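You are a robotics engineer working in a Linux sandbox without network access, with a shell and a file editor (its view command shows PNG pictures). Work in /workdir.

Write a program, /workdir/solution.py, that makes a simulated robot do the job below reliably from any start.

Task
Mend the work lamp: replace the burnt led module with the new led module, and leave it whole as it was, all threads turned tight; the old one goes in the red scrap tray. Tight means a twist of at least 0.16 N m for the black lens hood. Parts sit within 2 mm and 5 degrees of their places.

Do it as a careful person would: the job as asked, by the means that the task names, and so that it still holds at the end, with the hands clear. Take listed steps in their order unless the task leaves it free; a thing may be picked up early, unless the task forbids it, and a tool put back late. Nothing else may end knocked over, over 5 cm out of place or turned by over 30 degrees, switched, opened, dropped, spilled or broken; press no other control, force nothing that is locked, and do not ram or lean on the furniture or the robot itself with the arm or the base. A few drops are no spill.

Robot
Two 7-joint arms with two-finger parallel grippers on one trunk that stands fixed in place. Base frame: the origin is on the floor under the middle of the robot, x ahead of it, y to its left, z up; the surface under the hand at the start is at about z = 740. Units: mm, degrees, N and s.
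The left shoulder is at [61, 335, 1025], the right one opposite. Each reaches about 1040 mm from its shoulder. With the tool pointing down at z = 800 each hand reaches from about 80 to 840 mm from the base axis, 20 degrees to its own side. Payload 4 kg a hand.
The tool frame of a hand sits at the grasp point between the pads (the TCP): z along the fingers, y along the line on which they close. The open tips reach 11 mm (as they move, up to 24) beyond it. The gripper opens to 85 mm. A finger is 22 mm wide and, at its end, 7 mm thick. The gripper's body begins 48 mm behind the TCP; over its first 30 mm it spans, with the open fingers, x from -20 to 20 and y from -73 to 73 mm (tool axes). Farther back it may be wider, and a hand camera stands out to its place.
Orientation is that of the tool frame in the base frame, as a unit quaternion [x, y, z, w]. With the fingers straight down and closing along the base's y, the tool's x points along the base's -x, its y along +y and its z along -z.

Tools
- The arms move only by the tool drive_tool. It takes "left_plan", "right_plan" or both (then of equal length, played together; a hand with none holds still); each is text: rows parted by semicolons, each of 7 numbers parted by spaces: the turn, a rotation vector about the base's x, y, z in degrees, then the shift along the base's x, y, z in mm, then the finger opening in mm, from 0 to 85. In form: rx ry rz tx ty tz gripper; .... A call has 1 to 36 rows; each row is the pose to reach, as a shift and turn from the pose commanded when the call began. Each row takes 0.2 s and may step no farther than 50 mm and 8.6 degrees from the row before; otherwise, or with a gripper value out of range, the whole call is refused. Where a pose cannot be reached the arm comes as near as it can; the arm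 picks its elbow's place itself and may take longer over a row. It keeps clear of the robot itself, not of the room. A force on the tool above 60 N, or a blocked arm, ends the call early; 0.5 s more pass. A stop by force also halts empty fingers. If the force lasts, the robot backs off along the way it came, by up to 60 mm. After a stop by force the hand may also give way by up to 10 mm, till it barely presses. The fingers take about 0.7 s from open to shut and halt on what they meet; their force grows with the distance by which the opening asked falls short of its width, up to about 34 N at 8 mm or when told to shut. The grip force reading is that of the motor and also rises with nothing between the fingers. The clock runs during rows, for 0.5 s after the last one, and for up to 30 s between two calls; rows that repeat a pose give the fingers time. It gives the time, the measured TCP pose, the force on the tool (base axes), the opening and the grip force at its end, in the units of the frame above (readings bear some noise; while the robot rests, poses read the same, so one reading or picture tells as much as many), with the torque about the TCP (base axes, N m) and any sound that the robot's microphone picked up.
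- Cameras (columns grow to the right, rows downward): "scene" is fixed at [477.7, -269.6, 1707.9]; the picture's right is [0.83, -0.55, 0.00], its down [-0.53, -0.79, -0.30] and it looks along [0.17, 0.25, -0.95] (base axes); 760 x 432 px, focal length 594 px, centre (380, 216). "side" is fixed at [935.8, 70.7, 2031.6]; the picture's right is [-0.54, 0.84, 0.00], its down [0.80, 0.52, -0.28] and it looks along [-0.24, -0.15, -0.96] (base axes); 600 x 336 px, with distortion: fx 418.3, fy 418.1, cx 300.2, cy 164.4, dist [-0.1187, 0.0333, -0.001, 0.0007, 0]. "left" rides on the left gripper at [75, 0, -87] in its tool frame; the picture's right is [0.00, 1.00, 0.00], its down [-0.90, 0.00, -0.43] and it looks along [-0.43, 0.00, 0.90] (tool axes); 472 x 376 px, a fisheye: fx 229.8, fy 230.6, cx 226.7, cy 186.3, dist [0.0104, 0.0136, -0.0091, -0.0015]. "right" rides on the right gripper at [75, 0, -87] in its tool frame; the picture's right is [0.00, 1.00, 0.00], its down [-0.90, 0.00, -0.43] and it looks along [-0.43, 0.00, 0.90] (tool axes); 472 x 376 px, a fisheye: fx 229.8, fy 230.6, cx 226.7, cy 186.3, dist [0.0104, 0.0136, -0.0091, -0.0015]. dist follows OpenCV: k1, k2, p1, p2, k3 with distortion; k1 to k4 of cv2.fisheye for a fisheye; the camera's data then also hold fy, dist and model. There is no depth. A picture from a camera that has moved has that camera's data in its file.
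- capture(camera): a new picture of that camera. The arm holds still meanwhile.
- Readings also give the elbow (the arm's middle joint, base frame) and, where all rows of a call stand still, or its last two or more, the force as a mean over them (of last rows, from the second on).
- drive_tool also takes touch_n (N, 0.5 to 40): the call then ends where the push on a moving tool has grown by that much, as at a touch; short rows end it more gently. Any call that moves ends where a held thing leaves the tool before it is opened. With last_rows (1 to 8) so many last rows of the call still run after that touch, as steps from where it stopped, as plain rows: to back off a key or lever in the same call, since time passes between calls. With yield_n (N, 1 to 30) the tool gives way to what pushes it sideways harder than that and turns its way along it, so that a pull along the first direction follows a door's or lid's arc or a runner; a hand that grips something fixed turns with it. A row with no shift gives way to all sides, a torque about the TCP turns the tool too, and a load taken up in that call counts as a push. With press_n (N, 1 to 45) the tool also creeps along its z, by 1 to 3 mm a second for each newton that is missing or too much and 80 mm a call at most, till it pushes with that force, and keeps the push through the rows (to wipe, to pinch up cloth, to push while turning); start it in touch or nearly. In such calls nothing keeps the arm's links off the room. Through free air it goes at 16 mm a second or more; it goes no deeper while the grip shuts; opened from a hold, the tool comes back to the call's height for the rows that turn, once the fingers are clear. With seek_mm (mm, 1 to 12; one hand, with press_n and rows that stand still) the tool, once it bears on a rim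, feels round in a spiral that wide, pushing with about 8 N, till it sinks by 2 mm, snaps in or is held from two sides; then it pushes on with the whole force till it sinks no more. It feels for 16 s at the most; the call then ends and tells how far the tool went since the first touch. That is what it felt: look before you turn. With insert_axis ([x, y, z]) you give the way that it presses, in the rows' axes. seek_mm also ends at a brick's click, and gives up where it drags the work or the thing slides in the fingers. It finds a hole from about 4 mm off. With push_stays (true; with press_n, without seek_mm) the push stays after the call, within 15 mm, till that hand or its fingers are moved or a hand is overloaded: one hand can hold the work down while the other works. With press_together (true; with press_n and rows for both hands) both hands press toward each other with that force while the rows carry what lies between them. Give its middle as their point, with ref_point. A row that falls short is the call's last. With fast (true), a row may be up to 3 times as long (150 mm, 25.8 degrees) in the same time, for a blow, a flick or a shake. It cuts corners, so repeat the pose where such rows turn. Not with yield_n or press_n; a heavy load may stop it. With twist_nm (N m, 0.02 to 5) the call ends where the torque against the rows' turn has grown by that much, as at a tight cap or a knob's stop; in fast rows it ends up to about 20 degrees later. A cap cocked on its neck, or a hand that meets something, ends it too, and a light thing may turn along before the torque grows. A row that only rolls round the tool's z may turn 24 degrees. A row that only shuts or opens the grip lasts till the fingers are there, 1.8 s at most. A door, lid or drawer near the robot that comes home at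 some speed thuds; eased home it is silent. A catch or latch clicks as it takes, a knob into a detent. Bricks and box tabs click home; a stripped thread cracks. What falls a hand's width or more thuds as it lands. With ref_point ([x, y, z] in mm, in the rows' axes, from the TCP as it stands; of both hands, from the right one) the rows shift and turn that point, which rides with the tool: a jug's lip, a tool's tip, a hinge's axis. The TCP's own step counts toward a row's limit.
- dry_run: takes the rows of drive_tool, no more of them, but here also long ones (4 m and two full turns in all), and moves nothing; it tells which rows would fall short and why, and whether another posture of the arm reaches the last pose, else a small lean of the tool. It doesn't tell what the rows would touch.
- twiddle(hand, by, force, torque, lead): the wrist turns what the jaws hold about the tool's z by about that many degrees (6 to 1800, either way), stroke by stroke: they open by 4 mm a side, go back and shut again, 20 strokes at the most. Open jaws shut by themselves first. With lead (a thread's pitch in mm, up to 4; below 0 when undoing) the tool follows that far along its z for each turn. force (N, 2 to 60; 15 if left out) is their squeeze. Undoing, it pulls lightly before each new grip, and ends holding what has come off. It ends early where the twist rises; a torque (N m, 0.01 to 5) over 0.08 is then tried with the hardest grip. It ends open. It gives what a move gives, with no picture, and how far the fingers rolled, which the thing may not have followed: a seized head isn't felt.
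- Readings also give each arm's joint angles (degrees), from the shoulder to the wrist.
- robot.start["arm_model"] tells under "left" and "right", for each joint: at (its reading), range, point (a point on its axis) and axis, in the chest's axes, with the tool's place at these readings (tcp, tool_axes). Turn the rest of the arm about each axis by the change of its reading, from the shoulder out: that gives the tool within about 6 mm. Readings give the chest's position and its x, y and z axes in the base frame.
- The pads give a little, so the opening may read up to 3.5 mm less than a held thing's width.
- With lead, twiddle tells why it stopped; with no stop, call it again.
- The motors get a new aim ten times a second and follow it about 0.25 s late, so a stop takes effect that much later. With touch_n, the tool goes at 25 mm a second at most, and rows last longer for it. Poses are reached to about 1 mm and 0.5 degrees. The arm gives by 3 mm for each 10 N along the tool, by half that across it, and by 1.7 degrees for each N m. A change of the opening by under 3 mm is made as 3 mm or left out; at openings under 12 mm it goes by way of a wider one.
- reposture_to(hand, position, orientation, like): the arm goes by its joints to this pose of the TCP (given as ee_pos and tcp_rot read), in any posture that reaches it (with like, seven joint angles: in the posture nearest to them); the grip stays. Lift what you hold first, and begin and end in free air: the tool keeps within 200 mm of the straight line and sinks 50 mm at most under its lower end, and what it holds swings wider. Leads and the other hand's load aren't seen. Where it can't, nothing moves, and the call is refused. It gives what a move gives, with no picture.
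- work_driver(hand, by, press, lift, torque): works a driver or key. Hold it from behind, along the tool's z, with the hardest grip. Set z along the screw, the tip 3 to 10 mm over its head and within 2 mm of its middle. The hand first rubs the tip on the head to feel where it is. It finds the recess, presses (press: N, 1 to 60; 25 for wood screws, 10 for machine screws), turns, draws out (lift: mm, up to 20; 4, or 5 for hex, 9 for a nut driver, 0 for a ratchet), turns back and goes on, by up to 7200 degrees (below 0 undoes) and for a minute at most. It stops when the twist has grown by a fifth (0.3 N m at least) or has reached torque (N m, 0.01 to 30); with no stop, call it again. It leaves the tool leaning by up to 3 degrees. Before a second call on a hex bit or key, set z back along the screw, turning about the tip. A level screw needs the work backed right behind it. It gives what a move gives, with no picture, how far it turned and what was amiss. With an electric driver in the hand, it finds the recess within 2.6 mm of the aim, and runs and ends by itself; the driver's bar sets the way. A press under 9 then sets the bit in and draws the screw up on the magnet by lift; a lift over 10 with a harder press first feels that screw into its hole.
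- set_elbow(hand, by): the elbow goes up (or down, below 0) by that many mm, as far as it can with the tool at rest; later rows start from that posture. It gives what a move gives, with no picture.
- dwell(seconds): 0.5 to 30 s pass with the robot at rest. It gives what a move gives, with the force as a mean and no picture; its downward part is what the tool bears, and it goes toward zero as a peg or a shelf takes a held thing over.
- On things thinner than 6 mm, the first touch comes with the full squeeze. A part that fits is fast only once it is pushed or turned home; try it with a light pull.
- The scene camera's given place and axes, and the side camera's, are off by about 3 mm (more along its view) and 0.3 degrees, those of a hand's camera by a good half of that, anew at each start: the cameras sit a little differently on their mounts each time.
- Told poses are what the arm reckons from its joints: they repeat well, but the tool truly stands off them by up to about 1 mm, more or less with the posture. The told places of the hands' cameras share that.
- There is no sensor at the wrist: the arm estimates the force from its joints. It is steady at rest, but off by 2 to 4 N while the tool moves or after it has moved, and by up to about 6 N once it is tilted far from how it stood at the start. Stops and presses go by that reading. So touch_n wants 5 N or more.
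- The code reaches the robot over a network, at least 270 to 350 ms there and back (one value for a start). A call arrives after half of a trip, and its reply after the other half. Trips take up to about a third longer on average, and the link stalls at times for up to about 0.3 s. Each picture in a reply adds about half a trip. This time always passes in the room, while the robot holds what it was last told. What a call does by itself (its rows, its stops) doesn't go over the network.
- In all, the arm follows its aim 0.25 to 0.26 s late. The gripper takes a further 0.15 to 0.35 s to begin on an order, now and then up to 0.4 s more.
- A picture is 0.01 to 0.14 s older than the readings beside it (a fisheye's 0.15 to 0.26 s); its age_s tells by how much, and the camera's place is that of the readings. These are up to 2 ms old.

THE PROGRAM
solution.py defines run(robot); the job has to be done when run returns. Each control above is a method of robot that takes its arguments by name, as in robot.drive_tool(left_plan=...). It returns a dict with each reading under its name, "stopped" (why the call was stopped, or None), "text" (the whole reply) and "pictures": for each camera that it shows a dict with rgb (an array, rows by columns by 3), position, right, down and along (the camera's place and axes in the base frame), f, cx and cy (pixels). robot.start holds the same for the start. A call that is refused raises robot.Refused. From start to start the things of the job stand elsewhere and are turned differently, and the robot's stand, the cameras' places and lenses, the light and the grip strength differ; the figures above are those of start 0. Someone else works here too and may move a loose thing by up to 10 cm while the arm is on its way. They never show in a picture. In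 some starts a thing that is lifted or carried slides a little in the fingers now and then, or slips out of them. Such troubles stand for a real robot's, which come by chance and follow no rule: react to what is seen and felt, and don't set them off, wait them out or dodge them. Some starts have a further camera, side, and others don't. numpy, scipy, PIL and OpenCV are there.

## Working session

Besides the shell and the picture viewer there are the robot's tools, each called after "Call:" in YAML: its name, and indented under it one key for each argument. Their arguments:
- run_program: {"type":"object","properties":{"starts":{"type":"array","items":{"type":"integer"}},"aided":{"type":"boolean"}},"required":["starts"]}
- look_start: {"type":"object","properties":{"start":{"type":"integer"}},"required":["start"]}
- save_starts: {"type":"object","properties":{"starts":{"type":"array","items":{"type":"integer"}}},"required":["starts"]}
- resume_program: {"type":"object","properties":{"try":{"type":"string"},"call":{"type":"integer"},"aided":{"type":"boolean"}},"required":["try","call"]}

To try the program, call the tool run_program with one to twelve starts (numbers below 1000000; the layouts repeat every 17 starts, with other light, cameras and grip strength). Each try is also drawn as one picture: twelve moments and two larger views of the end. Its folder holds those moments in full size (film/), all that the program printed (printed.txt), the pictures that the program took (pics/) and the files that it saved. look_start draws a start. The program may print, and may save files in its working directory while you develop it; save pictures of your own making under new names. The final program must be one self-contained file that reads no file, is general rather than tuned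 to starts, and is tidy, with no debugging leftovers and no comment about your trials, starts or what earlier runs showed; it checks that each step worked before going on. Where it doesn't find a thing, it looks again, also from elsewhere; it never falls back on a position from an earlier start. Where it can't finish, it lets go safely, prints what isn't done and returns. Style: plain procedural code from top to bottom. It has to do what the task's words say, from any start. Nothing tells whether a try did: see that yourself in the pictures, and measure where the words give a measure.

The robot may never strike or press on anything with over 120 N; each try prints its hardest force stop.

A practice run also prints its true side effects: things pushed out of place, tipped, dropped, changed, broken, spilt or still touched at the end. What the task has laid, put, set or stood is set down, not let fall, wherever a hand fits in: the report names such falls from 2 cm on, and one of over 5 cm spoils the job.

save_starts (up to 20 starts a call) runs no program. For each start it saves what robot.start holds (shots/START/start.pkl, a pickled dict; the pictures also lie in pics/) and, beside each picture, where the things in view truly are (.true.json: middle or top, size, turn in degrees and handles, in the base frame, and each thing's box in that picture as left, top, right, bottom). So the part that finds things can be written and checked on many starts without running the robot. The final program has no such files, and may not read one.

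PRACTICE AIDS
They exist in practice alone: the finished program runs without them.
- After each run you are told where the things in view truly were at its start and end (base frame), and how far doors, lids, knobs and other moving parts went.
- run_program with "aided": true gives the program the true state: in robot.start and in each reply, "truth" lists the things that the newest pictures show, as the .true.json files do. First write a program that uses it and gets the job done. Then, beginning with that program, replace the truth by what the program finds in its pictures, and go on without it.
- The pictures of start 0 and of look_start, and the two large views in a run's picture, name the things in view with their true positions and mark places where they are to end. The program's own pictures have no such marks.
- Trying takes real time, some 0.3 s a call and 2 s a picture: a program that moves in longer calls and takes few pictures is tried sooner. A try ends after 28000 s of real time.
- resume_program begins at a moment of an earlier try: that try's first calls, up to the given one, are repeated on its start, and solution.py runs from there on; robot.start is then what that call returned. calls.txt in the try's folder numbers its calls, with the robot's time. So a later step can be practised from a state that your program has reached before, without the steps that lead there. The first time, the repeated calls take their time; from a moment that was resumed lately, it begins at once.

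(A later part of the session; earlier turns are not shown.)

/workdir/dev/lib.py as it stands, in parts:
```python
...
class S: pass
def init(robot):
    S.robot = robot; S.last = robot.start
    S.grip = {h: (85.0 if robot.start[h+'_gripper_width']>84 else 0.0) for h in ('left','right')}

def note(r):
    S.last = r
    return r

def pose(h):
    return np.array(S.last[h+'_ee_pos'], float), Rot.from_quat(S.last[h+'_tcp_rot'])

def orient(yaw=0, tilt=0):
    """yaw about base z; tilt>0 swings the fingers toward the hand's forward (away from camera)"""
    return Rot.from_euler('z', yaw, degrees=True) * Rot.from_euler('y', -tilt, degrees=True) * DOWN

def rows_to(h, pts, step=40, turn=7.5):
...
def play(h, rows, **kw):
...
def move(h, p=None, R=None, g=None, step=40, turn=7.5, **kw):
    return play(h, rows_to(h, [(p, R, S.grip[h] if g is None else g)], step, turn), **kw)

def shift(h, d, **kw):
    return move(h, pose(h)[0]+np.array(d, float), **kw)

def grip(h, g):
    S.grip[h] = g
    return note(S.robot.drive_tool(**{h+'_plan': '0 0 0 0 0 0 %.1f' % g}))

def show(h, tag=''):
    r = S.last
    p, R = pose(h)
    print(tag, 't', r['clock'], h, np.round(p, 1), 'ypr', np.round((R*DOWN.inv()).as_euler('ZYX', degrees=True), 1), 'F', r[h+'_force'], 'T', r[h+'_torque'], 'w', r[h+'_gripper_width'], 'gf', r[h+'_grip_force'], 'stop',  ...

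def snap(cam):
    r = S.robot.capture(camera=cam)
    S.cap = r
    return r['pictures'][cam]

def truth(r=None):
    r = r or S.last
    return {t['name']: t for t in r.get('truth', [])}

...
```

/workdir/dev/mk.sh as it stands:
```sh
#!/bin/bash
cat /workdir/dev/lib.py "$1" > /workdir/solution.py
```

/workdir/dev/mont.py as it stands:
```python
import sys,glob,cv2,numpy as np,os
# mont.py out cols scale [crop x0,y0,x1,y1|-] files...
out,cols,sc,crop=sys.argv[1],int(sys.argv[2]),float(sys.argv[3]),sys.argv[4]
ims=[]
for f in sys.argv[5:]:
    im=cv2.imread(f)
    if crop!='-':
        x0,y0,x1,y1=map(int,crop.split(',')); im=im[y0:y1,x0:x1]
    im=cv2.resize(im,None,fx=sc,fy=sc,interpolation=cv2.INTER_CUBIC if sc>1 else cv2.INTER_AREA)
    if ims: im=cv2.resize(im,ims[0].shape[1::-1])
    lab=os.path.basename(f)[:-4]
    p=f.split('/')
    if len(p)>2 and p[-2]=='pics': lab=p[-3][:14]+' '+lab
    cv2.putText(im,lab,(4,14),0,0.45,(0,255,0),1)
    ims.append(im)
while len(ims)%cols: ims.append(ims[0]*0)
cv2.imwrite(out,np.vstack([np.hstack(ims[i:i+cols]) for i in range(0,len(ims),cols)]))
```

Call:
resume_program:
  try: "009_start12"
  call: 124
  aided: true

```text
start 12: the program ran to its end; ended at 302 s after 23 calls; force stops 0; side effects: none; picture: runs/012_start12/film.png
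truly, at the start (base frame, mm): yellow lamp body middle [501.0, -2.0, 765.0], turned -91.0 degrees; reflector middle [500.0, -36.0, 797.0], turned -91.0 degrees; lens middle [500.0, -36.0, 818.0], turned -91.0 degrees; new led module middle [480.0, -205.0, 750.0], turned -57.0 degrees; black lens hood middle [500.0, -36.0, 801.0], turned -91.0 degrees; burnt led module middle [500.0, -36.0, 788.0], turned -91.0 degrees; scrap tray top [624.0, 236.0, 744.0], turned -115.0 degrees; red scrap tray middle [624.0, 236.0, 754.0], turned -115.0 degrees; work lamp leaflet middle [779.0, -95.0, 873.0], turned -78.0 degrees
truly, at the end (base frame, mm): yellow lamp body middle [502.0, 0.0, 765.0], turned -90.0 degrees; reflector middle [399.0, -290.0, 755.0], turned -91.0 degrees; lens middle [399.0, -290.0, 776.0], turned -91.0 degrees; new led module middle [500.0, -170.0, 750.0], turned 0.0 degrees; black lens hood middle [401.0, -159.0, 758.0], turned 90.0 degrees; burnt led module middle [623.0, 253.0, 754.0], turned 1.0 degrees; scrap tray top [624.0, 236.0, 744.0], turned -115.0 degrees; work lamp leaflet middle [779.0, -95.0, 873.0], turned -78.0 degrees; red scrap tray middle [624.0, 236.0, 754.0], turned -115.0 degrees
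{'name': 'new led module', 'centre': [487.0, -274.0, 750.0], 'size': [20.0, 20.0, 25.0], 'yaw': -52.0, 'tilt': 90, 'foot_top_z': [738.0, 762.0]}
 t 275.5 right [ 487.5 -273.4  766.3] ypr [38.1  0.1  0. ] F [1.2, 2.0, 0.6] T [-0.09, 0.07, -0.11] w 40.3 gf 0.2 stop None
 t 277.6 right [ 487.3 -273.5  766.2] ypr [38.1  0.3 -0. ] F [1.3, 1.8, 0.8] T [-0.03, 0.1, -0.07] w 19.5 gf 30.7 stop None
  stopped right stopped in row 5 (right hand): the force on the tool changed by as much as was asked; the commanded pose now lies on the row's line, as far along as the tool got
 t 285.4 right [ 500.3 -169.3  766.1] ypr [89.8  0.   0. ] F [0.7, 1.1, 1.9] T [-0.07, 0.1, -0.14] w 19.5 gf 31.1 stop stopped in row 5 (right hand): the force on the tool changed by as much as was asked; the commanded pose now lies on the row's line, as far along as the tool got
{'name': 'new led module', 'centre': [500.0, -170.0, 750.0], 'size': [20.0, 20.0, 25.0], 'yaw': 0.0, 'tilt': 90, 'foot_top_z': [738.0, 762.0]}
 t 299.8 left [5.195e+02 2.000e-01 9.505e+02] ypr [-89.8   0.2   0.4] F [0.9, -1.3, 2.0] T [0.28, -0.02, -0.17] w 36.8 gf 0.1 stop None
{'name': 'new led module', 'centre': [500.0, -170.0, 750.0], 'size': [20.0, 20.0, 25.0], 'yaw': 0.0, 'tilt': 90, 'foot_top_z': [738.0, 762.0]}
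```

```bash
cd /workdir; ls runs/012_start12/pics; tail -3 runs/012_start12/calls.txt; python dev/mont.py dev/m.png 4 1 - $(ls runs/012_start12/pics/*.png | tail -8)
```

```text
150_right.json
150_right.png
152_right.json
152_right.png
154_right.json
154_right.png
156_right.json
156_right.png
160_right.json
160_right.png
165_right.json
165_right.png
172_left.json
172_left.png
145 299.8 s drive_tool
146 301.7 s drive_tool
147 302.0 s capture
```

View /workdir/dev/m.png

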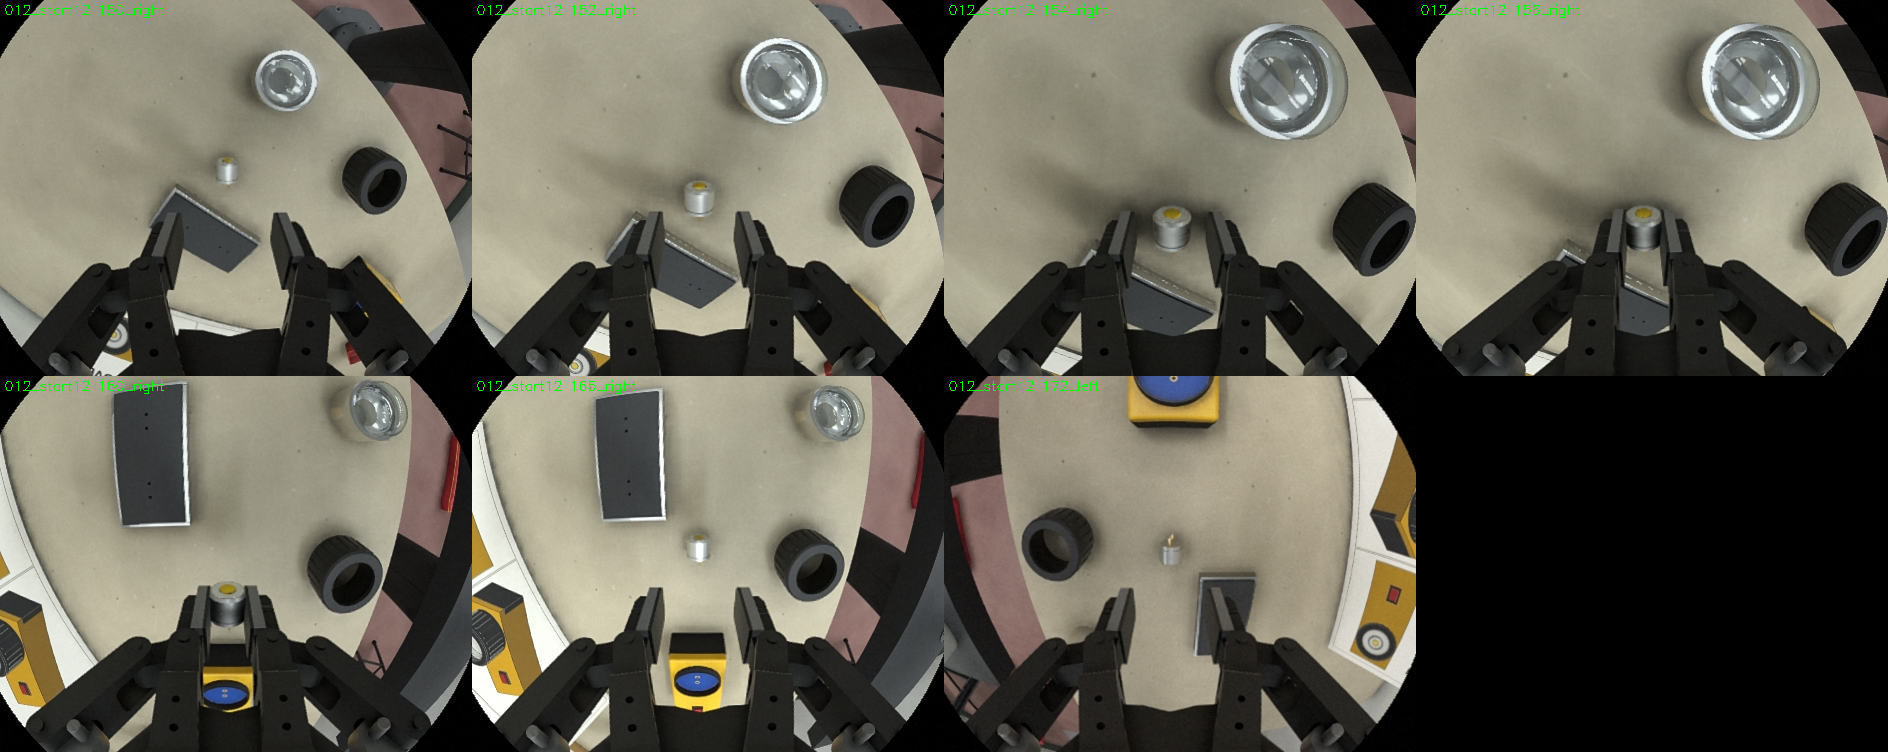

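```bash
cd /workdir; cat >> dev/lib.py <<'E'

def unit(a): return np.array([np.cos(np.radians(a)), np.sin(np.radians(a)), 0])
def turn(h, y0, y1, p=None):
    n = int(np.ceil(abs(y1-y0)/60))
    p = pose(h)[0] if p is None else p
    play(h, rows_to(h, [(p, orient(y0+(y1-y0)*i/n), S.grip[h]) for i in range(1, n+1)]))
E
cat > dev/e9.py <<'E'
def run(robot):
    init(robot); S.grip['right'] = 40; S.grip['left'] = 40
    move('left', [500, -159.5, 800], orient(270)); snap('left')
    move('left', [500, -159.5, 766.5], orient(270)); snap('left'); show('left')
    grip('left', 0); show('left'); snap('left')
    shift('left', [0, 0, 100]); H = np.array([540, -20, 920.])
    move('left', H, orient(270)); move('left', H, orient(270, 90)); show('left'); snap('left')
    p, R = pose('left'); axis = p+R.apply([0, 0, 16.5])
    move('right', axis+[0, -60, 110], orient(90), g=36); snap('right')
    move('right', axis+[0, 0, 70], orient(90), g=36); snap('right'); snap('left')
    move('right', axis+[0, 0, 37], orient(90), g=36, step=5, touch_n=6); show('right'); show('left'); snap('right'); snap('left')
    grip('right', 0); show('right'); show('left'); snap('right'); snap('left')
    grip('left', 85); show('right'); snap('right'); snap('left')
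    for y in (135, 180, 225):
        move('right', None, orient(y)); snap('left')
    snap('right')
E
dev/mk.sh dev/e9.py
```

```text
(no output)
```

Call:
resume_program:
  try: "012_start12"
  call: 146
  aided: true

```text
start 12: the program ran to its end; ended at 338 s after 31 calls; force stops 0; side effects: hl module is still touched; picture: runs/013_start12/film.png
truly, at the start (base frame, mm): yellow lamp body middle [501.0, -2.0, 765.0], turned -91.0 degrees; reflector middle [500.0, -36.0, 797.0], turned -91.0 degrees; lens middle [500.0, -36.0, 818.0], turned -91.0 degrees; new led module middle [480.0, -205.0, 750.0], turned -57.0 degrees; black lens hood middle [500.0, -36.0, 801.0], turned -91.0 degrees; burnt led module middle [500.0, -36.0, 788.0], turned -91.0 degrees; scrap tray top [624.0, 236.0, 744.0], turned -115.0 degrees; red scrap tray middle [624.0, 236.0, 754.0], turned -115.0 degrees; work lamp leaflet middle [779.0, -95.0, 873.0], turned -78.0 degrees
truly, at the end (base frame, mm): yellow lamp body middle [502.0, 0.0, 765.0], turned -90.0 degrees; reflector middle [399.0, -290.0, 755.0], turned -91.0 degrees; lens middle [399.0, -290.0, 776.0], turned -91.0 degrees; new led module middle [541.0, -36.0, 930.0], turned 57.0 degrees; black lens hood middle [401.0, -159.0, 758.0], turned 90.0 degrees; burnt led module middle [623.0, 253.0, 754.0], turned 1.0 degrees; scrap tray top [624.0, 236.0, 744.0], turned -115.0 degrees; work lamp leaflet middle [779.0, -95.0, 873.0], turned -78.0 degrees; red scrap tray middle [624.0, 236.0, 754.0], turned -115.0 degrees
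 t 304.5 left [ 499.8 -159.1  767. ] ypr [-90.   -0.1  -0.1] F [1.0, -1.0, 1.4] T [0.07, -0.04, -0.03] w 40.8 gf 0.1 stop None
 t 306.6 left [ 499.7 -159.3  766.9] ypr [-90.   -0.1  -0.1] F [0.6, -0.9, 2.0] T [0.06, -0.08, -0.03] w 19.5 gf 31.0 stop None
 t 313.6 left [540.8 -20.3 920.6] ypr [-171.7  -89.6   82.1] F [0.4, 2.7, -1.7] T [-0.22, -0.11, -0.49] w 19.5 gf 30.7 stop None
 t 322.8 right [540.4 -36.9 957.2] ypr [90.  -0.1  0.1] F [0.3, -0.4, 2.1] T [0.14, 0.09, -0.09] w 36.5 gf 0.0 stop None
 t 322.8 left [540.3 -20.3 920. ] ypr [-146.1  -89.6   56.5] F [0.1, 3.1, -1.2] T [-0.16, -0.1, -0.44] w 19.5 gf 31.0 stop None
 t 325.3 right [540.4 -37.  957.5] ypr [90.  -0.1  0.1] F [0.6, -0.4, 2.2] T [0.12, 0.08, -0.12] w 19.5 gf 31.7 stop None
 t 325.3 left [540.3 -20.3 920. ] ypr [-146.1  -89.6   56.5] F [0.0, 3.1, -1.3] T [-0.19, -0.09, -0.42] w 19.5 gf 31.1 stop None
 t 328.1 right [540.3 -37.  957.4] ypr [90.  -0.1  0.1] F [0.4, -0.3, 2.1] T [0.14, 0.08, -0.1] w 19.5 gf 30.5 stop None
```

```bash
cd /workdir; tail -3 runs/013_start12/calls.txt; python dev/mont.py dev/m.png 4 1 - $(ls runs/013_start12/pics/*.png)
```

```text
175 336.4 s drive_tool
176 336.7 s capture
177 337.2 s capture
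```

View /workdir/dev/m.png

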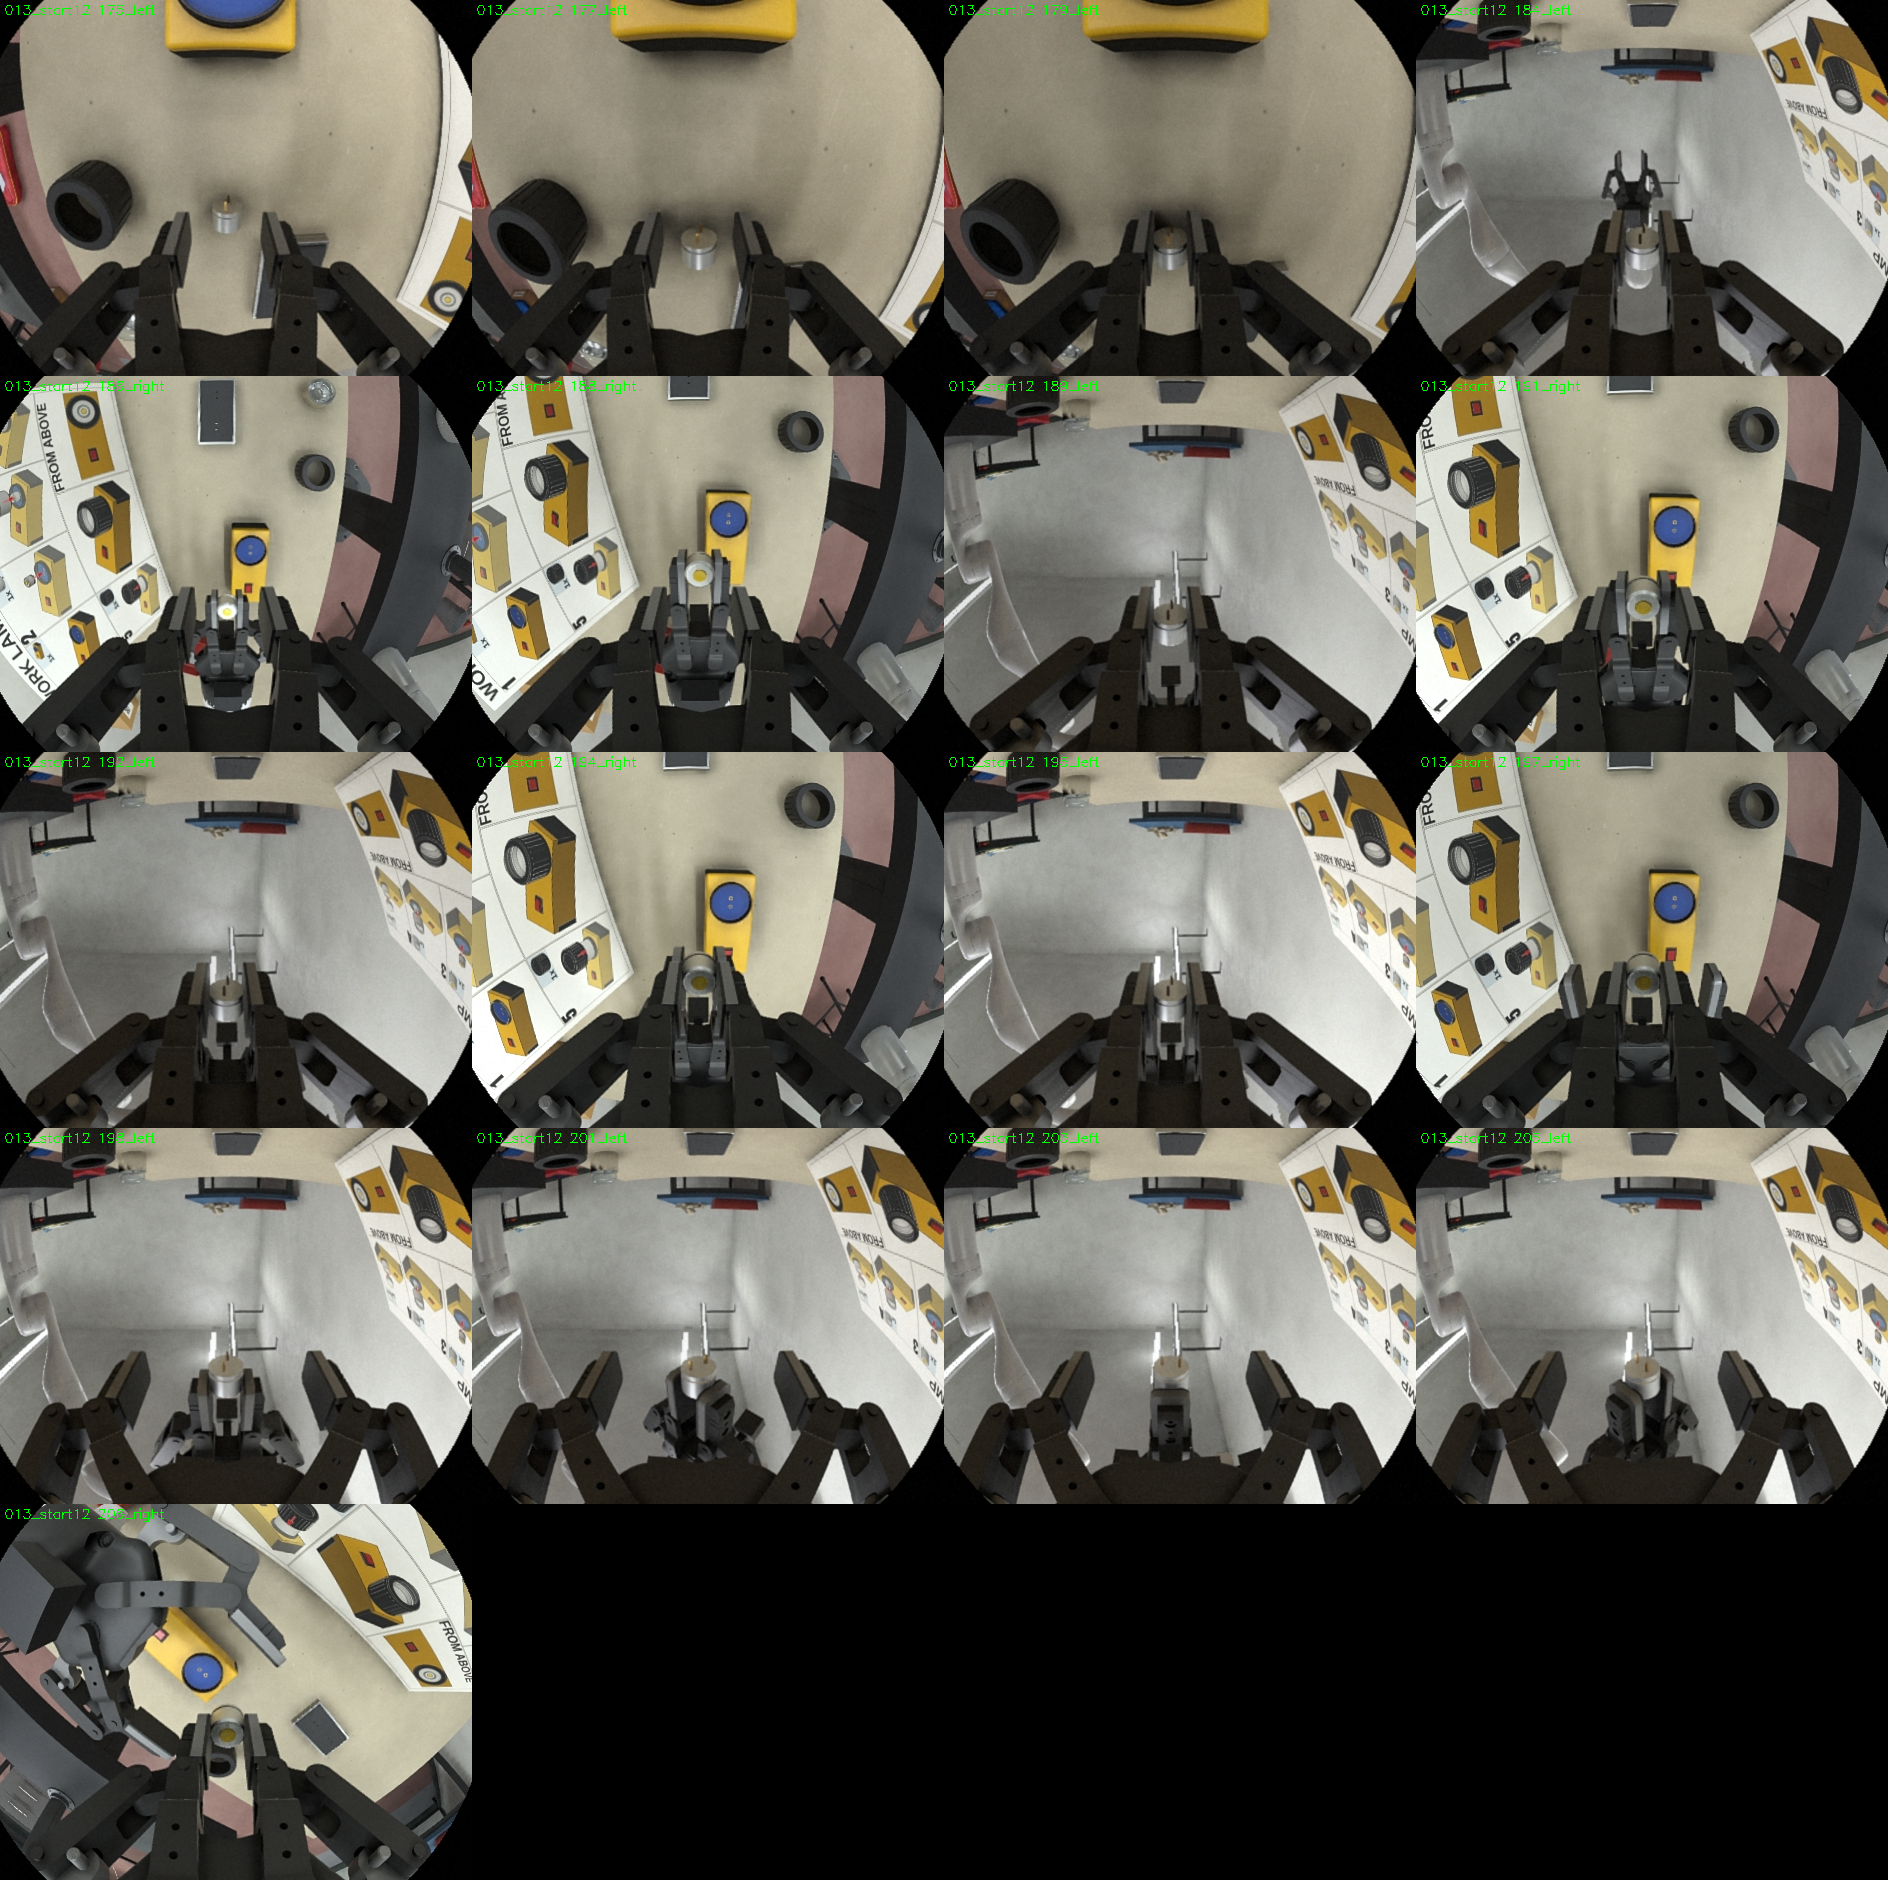

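```bash
cd /workdir; python dev/mont.py dev/m.png 3 7 187,200,267,280 runs/013_start12/pics/{175,177,179,184,198,201,203,205}_left.png runs/013_start12/pics/206_right.png
```

```text
(no output)
```

View /workdir/dev/m.png

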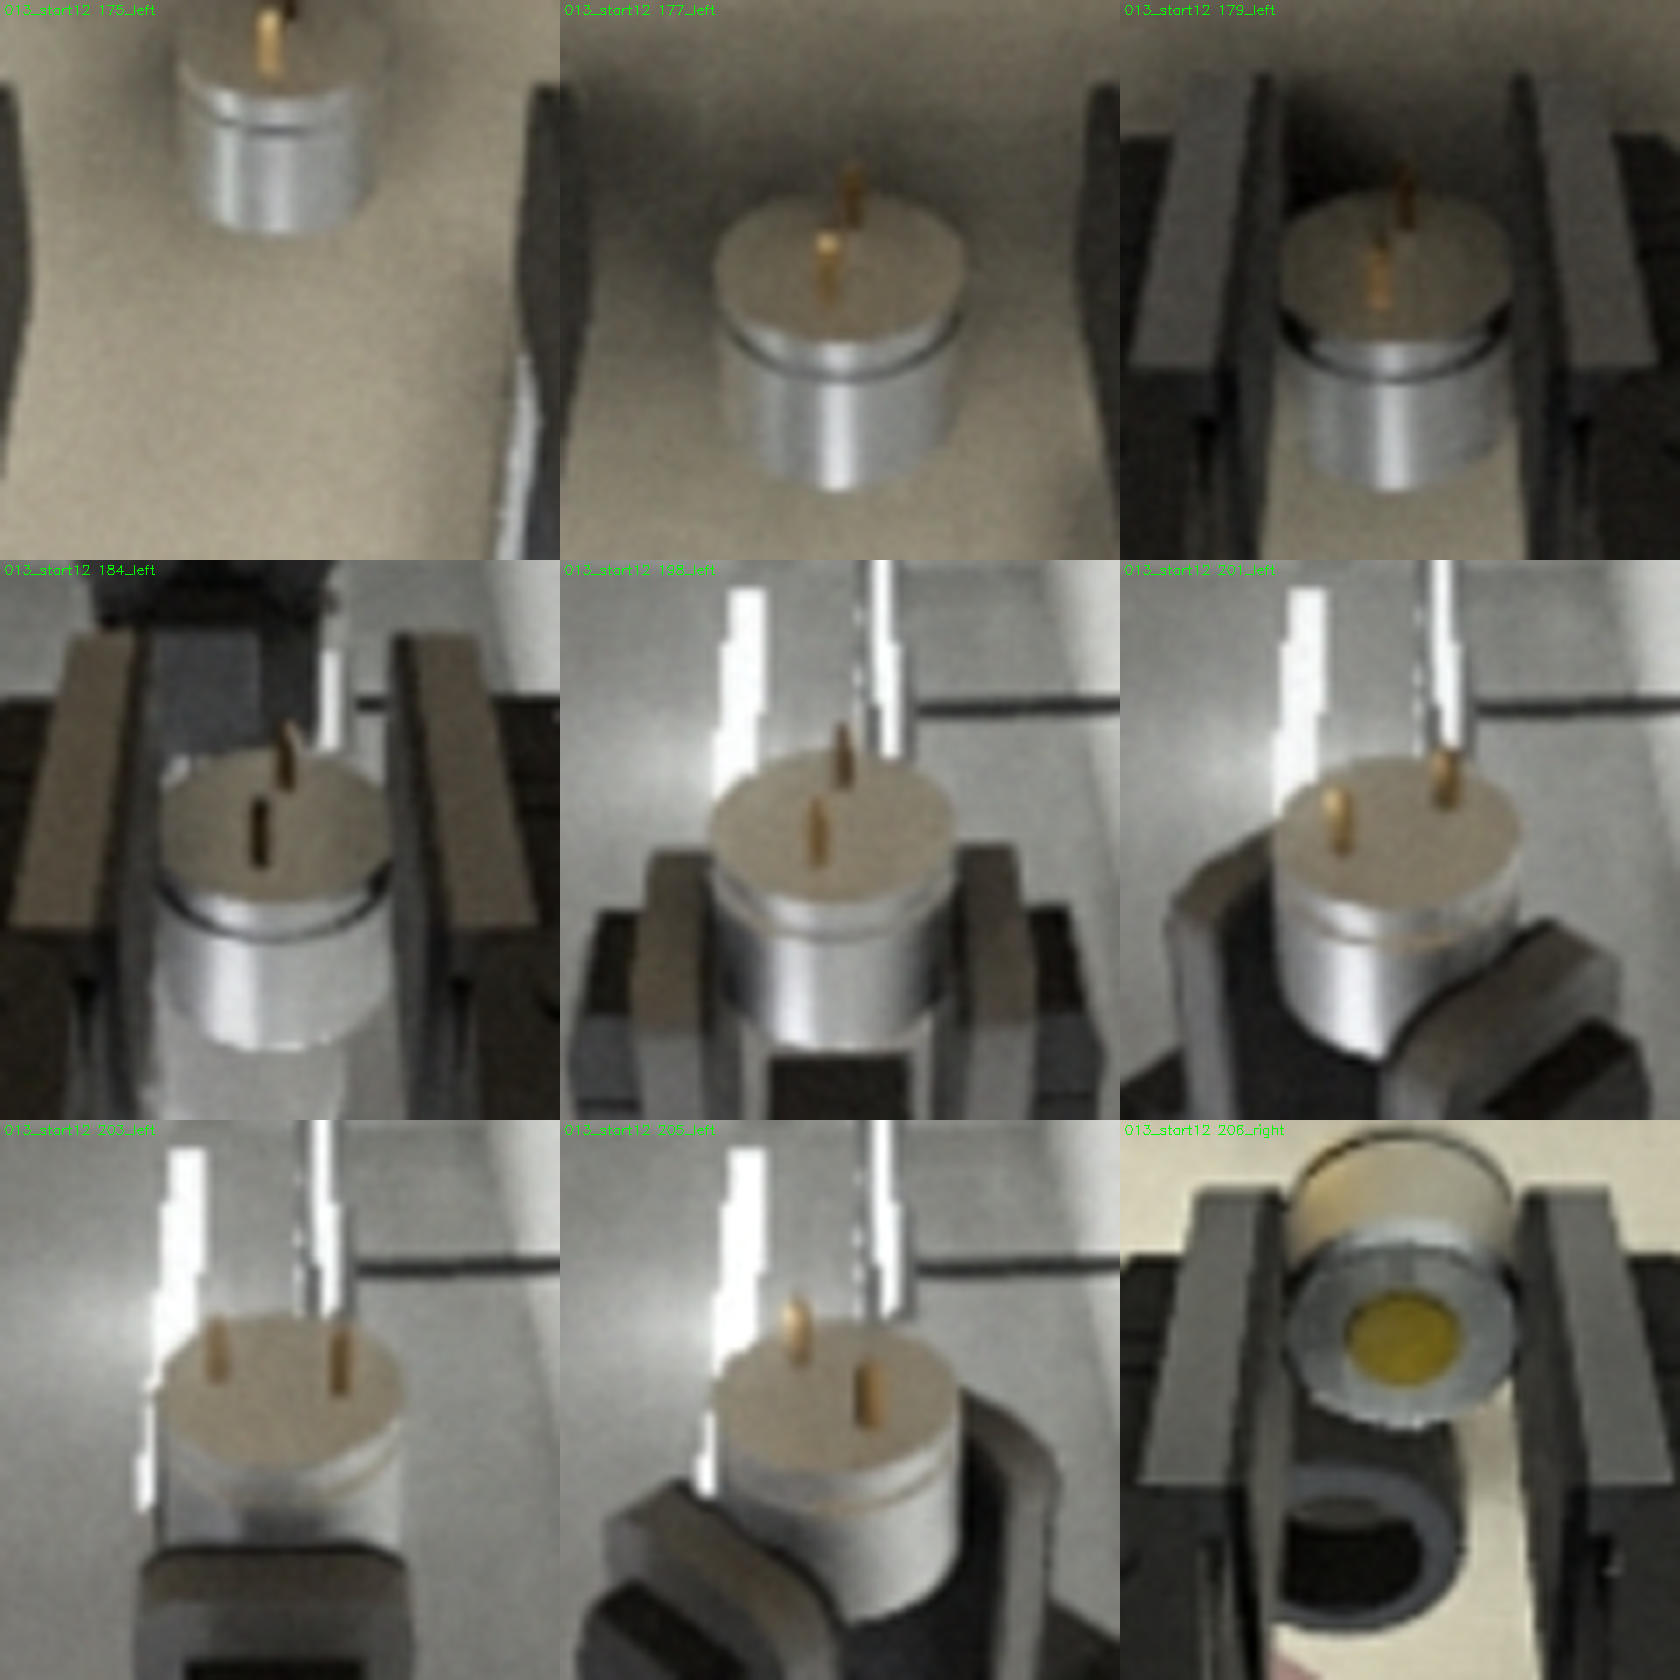

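```bash
cd /workdir; cat > dev/e10.py <<'E'
def still(h, n): return ';'.join(['0 0 0 0 0 0 %.1f' % S.grip[h]]*n)
def run(robot):
    init(robot); S.grip['right'] = 0; S.grip['left'] = 85
    show('right')
    shift('left', [0, 120, 0]); move('left', [540, 120, 920], orient(270)); turn('left', 270, 90)
    turn('right', 225, 78)
    move('left', [502, 110, 830], orient(90, -60)); 
    move('right', [502+1.2, -34+1.0, 860], orient(78)); move('right', [502+1.2, -34+1.0, 826], orient(78)); show('right'); snap('left'); print(truth(S.cap).get('new led module'))
    r = note(robot.drive_tool(right_plan=still('right', 3), press_n=12, seek_mm=3)); print(r['text']); show('right'); snap('left'); print(truth(S.cap).get('new led module'), truth(S.cap).get('yellow lamp body'))
    r = note(robot.drive_tool(right_plan=still('right', 10), press_n=30)); print(r['text']); show('right'); snap('left'); print(truth(S.cap).get('new led module'), truth(S.cap).get('yellow lamp body'))
    snap('right')
E
dev/mk.sh dev/e10.py
```

```text
(no output)
```

Call:
resume_program:
  try: "013_start12"
  call: 175
  aided: true

```text
start 12: the program ran to its end; ended at 382 s after 15 calls; force stops 0; side effects: hl module is still touched; hl body is still touched; picture: runs/014_start12/film.png
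truly, at the start (base frame, mm): yellow lamp body middle [501.0, -2.0, 765.0], turned -91.0 degrees; reflector middle [500.0, -36.0, 797.0], turned -91.0 degrees; lens middle [500.0, -36.0, 818.0], turned -91.0 degrees; new led module middle [480.0, -205.0, 750.0], turned -57.0 degrees; black lens hood middle [500.0, -36.0, 801.0], turned -91.0 degrees; burnt led module middle [500.0, -36.0, 788.0], turned -91.0 degrees; scrap tray top [624.0, 236.0, 744.0], turned -115.0 degrees; red scrap tray middle [624.0, 236.0, 754.0], turned -115.0 degrees; work lamp leaflet middle [779.0, -95.0, 873.0], turned -78.0 degrees
truly, at the end (base frame, mm): yellow lamp body middle [503.0, 0.0, 765.0], turned -91.0 degrees; reflector middle [399.0, -290.0, 755.0], turned -91.0 degrees; new led module middle [502.0, -34.0, 788.0], turned -91.0 degrees; black lens hood middle [401.0, -159.0, 758.0], turned 90.0 degrees; burnt led module middle [623.0, 253.0, 754.0], turned 1.0 degrees; scrap tray top [624.0, 236.0, 744.0], turned -115.0 degrees; red scrap tray middle [624.0, 236.0, 754.0], turned -115.0 degrees; work lamp leaflet middle [779.0, -95.0, 873.0], turned -78.0 degrees
55]
left_force: [-0.1, 1.8, 1.1]
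left_mean force: [-0.28, 2.04, 1.08]
left_torque: [0.08, 0.04, -0.27]
left_gripper_width: 85.1
left_grip_force: 0.0
left_joint angles: [-31.1, 61.6, -38.6, 105.7, -45.1, 38.4, 138.1]
left_elbow: [372.1, 525.9, 1229.0]
right_ee_pos: [502.5, -32.9, 816.3]
right_tcp_rot: [-0.625, 0.78, -0.003, -0.003]
right_force: [2.1, 2.1, 6.4]
right_mean force: [-0.16, -1.23, 9.08]
right_torque: [0.05, 0.13, -0.26]
right_gripper_width: 19.5
right_grip_force: 30.7
right_joint angles: [48.6, 45.8, 25.5, 86.3, -22.2, 53.4, -119.1]
right_elbow: [264.9, -106.2, 1316.0]
right joints allow a turn about the tool's z of: [80.0, -360.0]
the right tool went since the first touch: [-0.4, -0.2, -4.5]
chest position: [-0.1, 0.0, 1024.9]
chest axes: [[1.0, 0.0, 0.0001], [0.0, 1.0, 0.0], [-0.0001, 0.0, 1.0]]
 t 377.2 right [502.5 -32.9 816.3] ypr [77.4  0.5 -0.1] F [2.1, 2.1, 6.4] T [0.05, 0.13, -0.26] w 19.5 gf 30.7 stop None
{'name': 'new led module', 'centre': [502.0, -34.0, 789.0], 'size': [20.0, 20.0, 25.0], 'yaw': -91.0, 'tilt': 1, 'foot_top_z': [777.0, 802.0]} {'name': 'yellow lamp body', 'centre': [503.0, 0.0, 765.0], 'size': [134.0, 58.0, 50.0], 'yaw': -91.0, 'tilt': 0, 'foot_top_z': [740.0, 790.0]}
clock: 380.6
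left_ee_pos: [501.3, 110.1, 830.2]
left_tcp_rot: [-0.61, 0.614, -0.354, -0.355]
left_force: [-0.1, 2.0, 1.0]
left_mean force: [-0.25, 2.03, 1.04]
left_torque: [0.05, 0.04, -0.28]
left_gripper_width: 85.1
left_grip_force: 0.1
left_joint angles: [-31.1, 61.6, -38.6, 105.7, -45.1, 38.4, 138.1]
left_elbow: [372.1, 525.9, 1229.0]
right_ee_pos: [502.7, -32.5, 807.9]
right_tcp_rot: [-0.626, 0.78, 0.001, 0.001]
right_force: [-3.2, -1.6, 28.6]
right_mean force: [-3.71, -0.53, 24.84]
right_torque: [0.34, 0.75, -0.28]
right_gripper_width: 19.5
right_grip_force: 30.2
right_joint angles: [48.2, 46.3, 24.9, 87.0, -22.9, 51.8, -118.3]
right_elbow: [268.0, -106.1, 1313.0]
right joints allow a turn about the tool's z of: [80.0, -360.0]
chest position: [-0.6, 0.1, 1024.7]
chest axes: [[1.0, 0.0, 0.0006], [0.0, 1.0, 0.0], [-0.0006, 0.0, 1.0]]
heard: snap
 t 380.6 right [502.7 -32.5 807.9] ypr [77.5 -0.2  0. ] F [-3.2, -1.6, 28.6] T [0.34, 0.75, -0.28] w 19.5 gf 30.2 stop None
{'name': 'new led module', 'centre': [502.0, -34.0, 788.0], 'size': [20.0, 20.0, 25.0], 'yaw': -91.0, 'tilt': 0, 'foot_top_z': [776.0, 801.0]} {'name': 'yellow lamp body', 'centre': [503.0, 0.0, 765.0], 'size': [134.0, 58.0, 50.0], 'yaw': -91.0, 'tilt': 0, 'foot_top_z': [740.0, 790.0]}
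```

```bash
cd /workdir; head -12 runs/014_start12/printed.txt; grep -n heard runs/014_start12/printed.txt; tail -16 runs/014_start12/calls.txt; python dev/mont.py dev/m.png 4 3 150,130,310,290 $(ls runs/014_start12/pics/*.png)
```

```text
 t 336.4 right [540.4 -36.5 957.5] ypr [-1.348e+02 -1.000e-01 -0.000e+00] F [0.4, 1.7, 0.3] T [-0.24, -0.14, -0.08] w 19.5 gf 31.2 stop None
 t 359.1 right [503.7 -33.3 825.4] ypr [78.   0.   0.2] F [0.4, 0.8, -0.6] T [-0.18, 0.01, 0.07] w 19.5 gf 30.8 stop None
{'name': 'new led module', 'centre': [503.0, -34.0, 799.0], 'size': [20.0, 20.0, 25.0], 'yaw': -90.0, 'tilt': 0, 'foot_top_z': [786.0, 811.0]}
clock: 377.2
left_ee_pos: [501.7, 110.1, 829.9]
left_tcp_rot: [-0.61, 0.614, -0.354, -0.355]
left_force: [-0.1, 1.8, 1.1]
left_mean force: [-0.28, 2.04, 1.08]
left_torque: [0.08, 0.04, -0.27]
left_gripper_width: 85.1
left_grip_force: 0.0
left_joint angles: [-31.1, 61.6, -38.6, 105.7, -45.1, 38.4, 138.1]
51:heard: snap
175 336.4 s drive_tool
176 337.8 s drive_tool
177 341.1 s drive_tool
178 345.9 s drive_tool
179 348.1 s drive_tool
180 352.9 s drive_tool
181 353.9 s drive_tool
182 356.7 s drive_tool
183 358.1 s drive_tool
184 359.1 s drive_tool
185 359.4 s capture
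186 377.2 s drive_tool
187 377.6 s capture
188 380.6 s drive_tool
189 380.9 s capture
190 381.4 s capture
```

View /workdir/dev/m.png

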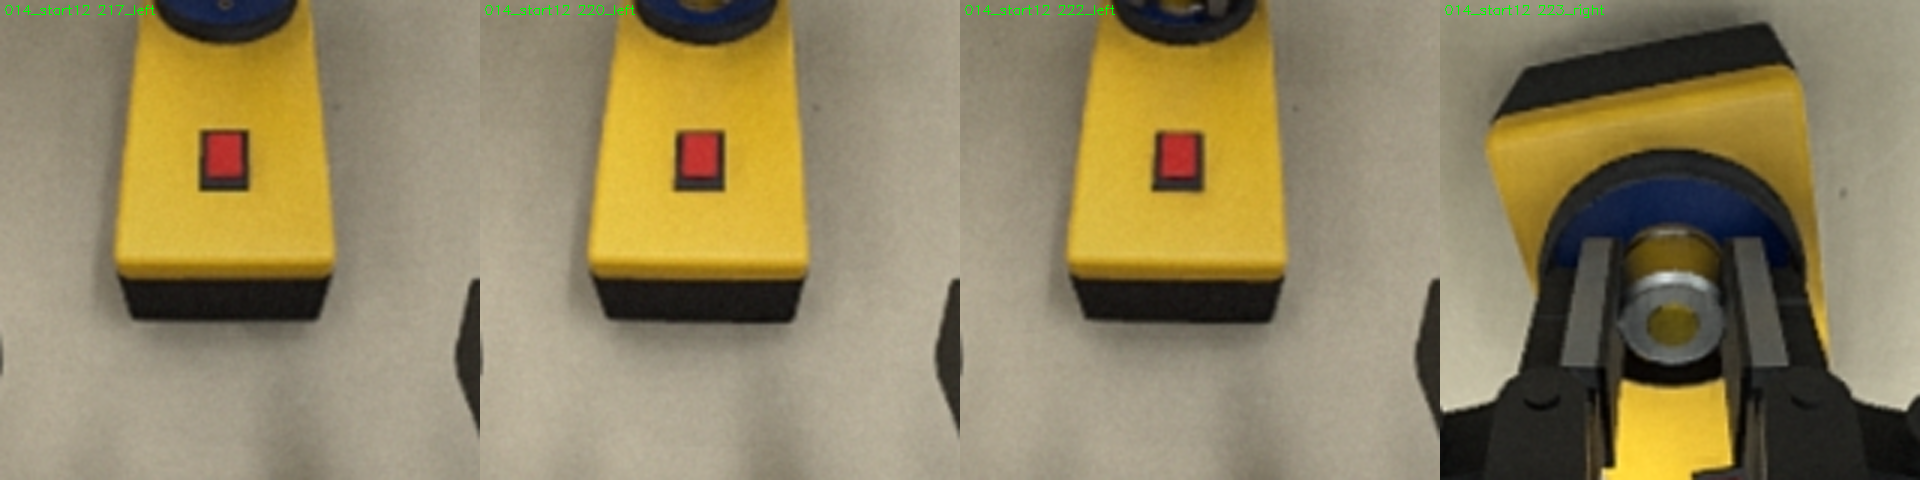

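```bash
cd /workdir; cat >> dev/lib.py <<'E'
def still(h, n): return ';'.join(['0 0 0 0 0 0 %.1f' % S.grip[h]]*n)
def extra(r): return [l for l in r['text'].split('\n') if 'went' in l or 'heard' in l or 'stop' in l]
E
cat > dev/e11.py <<'E'
def run(robot):
    init(robot); S.grip['right'] = 0; S.grip['left'] = 85
    move('left', [502, 80, 785], orient(90, -60)); move('left', [502, 48, 764], orient(90, -60)); grip('left', 0); show('left'); snap('left'); L = truth(S.cap)['yellow lamp body']; print(L)
    for dx, dy, dr in ((0, 0, 0), (2, 0, 0), (0, 2, 0), (0, 0, 4), (0, 0, -7), (-1.5, -1.5, 3), (2.5, 2.5, 0)):
        move('right', [502.5+dx, -33.3+dy, 826], orient(78+dr)); show('right', 'TRY %s' % ((dx, dy, dr),))
        r = note(robot.drive_tool(right_plan=still('right', 2), press_n=10, seek_mm=4)); print(extra(r)); show('right'); snap('left'); T = truth(S.cap); print(T.get('new led module'), T.get('yellow lamp body')['centre'])
        shift('right', [0, 0, 12], step=3); show('right'); snap('left'); T = truth(S.cap); print(T.get('new led module'))
E
dev/mk.sh dev/e11.py
```

```text
(no output)
```

Call:
resume_program:
  try: "014_start12"
  call: 183
  aided: true

```text
start 12: the program ran to its end; ended at 478 s after 39 calls; force stops 0; side effects: hl body is still touched; hl module is still touched; picture: runs/015_start12/film.png
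truly, at the start (base frame, mm): yellow lamp body middle [501.0, -2.0, 765.0], turned -91.0 degrees; reflector middle [500.0, -36.0, 797.0], turned -91.0 degrees; lens middle [500.0, -36.0, 818.0], turned -91.0 degrees; new led module middle [480.0, -205.0, 750.0], turned -57.0 degrees; black lens hood middle [500.0, -36.0, 801.0], turned -91.0 degrees; burnt led module middle [500.0, -36.0, 788.0], turned -91.0 degrees; scrap tray top [624.0, 236.0, 744.0], turned -115.0 degrees; red scrap tray middle [624.0, 236.0, 754.0], turned -115.0 degrees; work lamp leaflet middle [779.0, -95.0, 873.0], turned -78.0 degrees
truly, at the end (base frame, mm): yellow lamp body middle [498.0, 1.0, 771.0], turned -91.0 degrees; reflector middle [399.0, -290.0, 755.0], turned -91.0 degrees; new led module middle [498.0, -32.0, 797.0], turned -92.0 degrees; black lens hood middle [401.0, -159.0, 758.0], turned 90.0 degrees; burnt led module middle [623.0, 253.0, 754.0], turned 1.0 degrees; scrap tray top [624.0, 236.0, 744.0], turned -115.0 degrees; red scrap tray middle [624.0, 236.0, 754.0], turned -115.0 degrees; work lamp leaflet middle [779.0, -95.0, 873.0], turned -78.0 degrees
om two sides; the commanded pose is now the measured one']
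 t 439.1 right [499.2 -30.2 813.9] ypr [69.5 -0.2 -0.1] F [0.5, -0.7, -1.8] T [-0.03, 0.06, 0.01] w 20.0 gf 30.5 stop stopped in row 2 (right hand): it sank and bears again, or is held from two sides; the commanded pose is now the measured one
{'name': 'new led module', 'centre': [499.0, -32.0, 788.0], 'size': [20.0, 20.0, 25.0], 'yaw': -92.0, 'tilt': 1, 'foot_top_z': [776.0, 801.0]} [499.0, 1.0, 765.0]
 t 441.1 right [498.6 -30.4 822.7] ypr [69.6 -0.2  0. ] F [-0.4, 0.6, -10.7] T [0.26, 0.01, -0.02] w 20.0 gf 30.9 stop None
{'name': 'new led module', 'centre': [498.0, -32.0, 797.0], 'size': [20.0, 20.0, 25.0], 'yaw': -92.0, 'tilt': 1, 'foot_top_z': [784.0, 810.0]}
TRY (-1.5, -1.5, 3) t 442.8 right [500.3 -33.3 825.6] ypr [80.3 -0.5  0. ] F [-1.1, 6.8, -11.9] T [-0.21, 0.19, -0.42] w 19.5 gf 31.0 stop None
['the right tool went since the first touch: [-4.2, 3.2, -1.6]']
 t 460.6 right [498.1 -31.6 813.3] ypr [84.6  0.4 -0.8] F [-1.4, -2.5, 6.9] T [0.17, 0.25, -0.31] w 19.5 gf 30.7 stop None
{'name': 'new led module', 'centre': [498.0, -33.0, 788.0], 'size': [20.0, 20.0, 25.0], 'yaw': -89.0, 'tilt': 0, 'foot_top_z': [776.0, 801.0]} [499.0, 1.0, 765.0]
 t 462.7 right [497.6 -32.  815.2] ypr [84.7  0.8 -0.8] F [4.6, 0.1, -8.0] T [0.12, 0.07, -0.23] w 19.5 gf 30.1 stop None
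{'name': 'new led module', 'centre': [498.0, -34.0, 790.0], 'size': [20.0, 20.0, 25.0], 'yaw': -89.0, 'tilt': 0, 'foot_top_z': [777.0, 803.0]}
TRY (2.5, 2.5, 0) t 464.3 right [501.5 -29.  824.8] ypr [78.9  0.1  1. ] F [-1.6, 2.5, -8.1] T [-0.07, 0.13, 0.05] w 19.5 gf 30.9 stop None
['the right tool went since the first touch: [-4.6, 0.9, -0.9]', 'stopped in row 2 (right hand): it sank and bears again, or is held from two sides; the commanded pose is now the measured one']
 t 475.6 right [499.1 -30.5 813.2] ypr [76.4  0.4  0. ] F [0.1, 0.1, -1.8] T [0.03, 0.03, -0.03] w 19.5 gf 30.7 stop stopped in row 2 (right hand): it sank and bears again, or is held from two sides; the commanded pose is now the measured one
{'name': 'new led module', 'centre': [498.0, -32.0, 788.0], 'size': [20.0, 20.0, 25.0], 'yaw': -92.0, 'tilt': 1, 'foot_top_z': [776.0, 801.0]} [499.0, 2.0, 765.0]
 t 477.7 right [498.  -30.6 821.4] ypr [76.4  0.4  0. ] F [1.5, 2.2, -10.4] T [-0.08, 0.12, -0.04] w 19.5 gf 30.7 stop None
{'name': 'new led module', 'centre': [498.0, -32.0, 797.0], 'size': [20.0, 20.0, 25.0], 'yaw': -92.0, 'tilt': 1, 'foot_top_z': [784.0, 809.0]}
```

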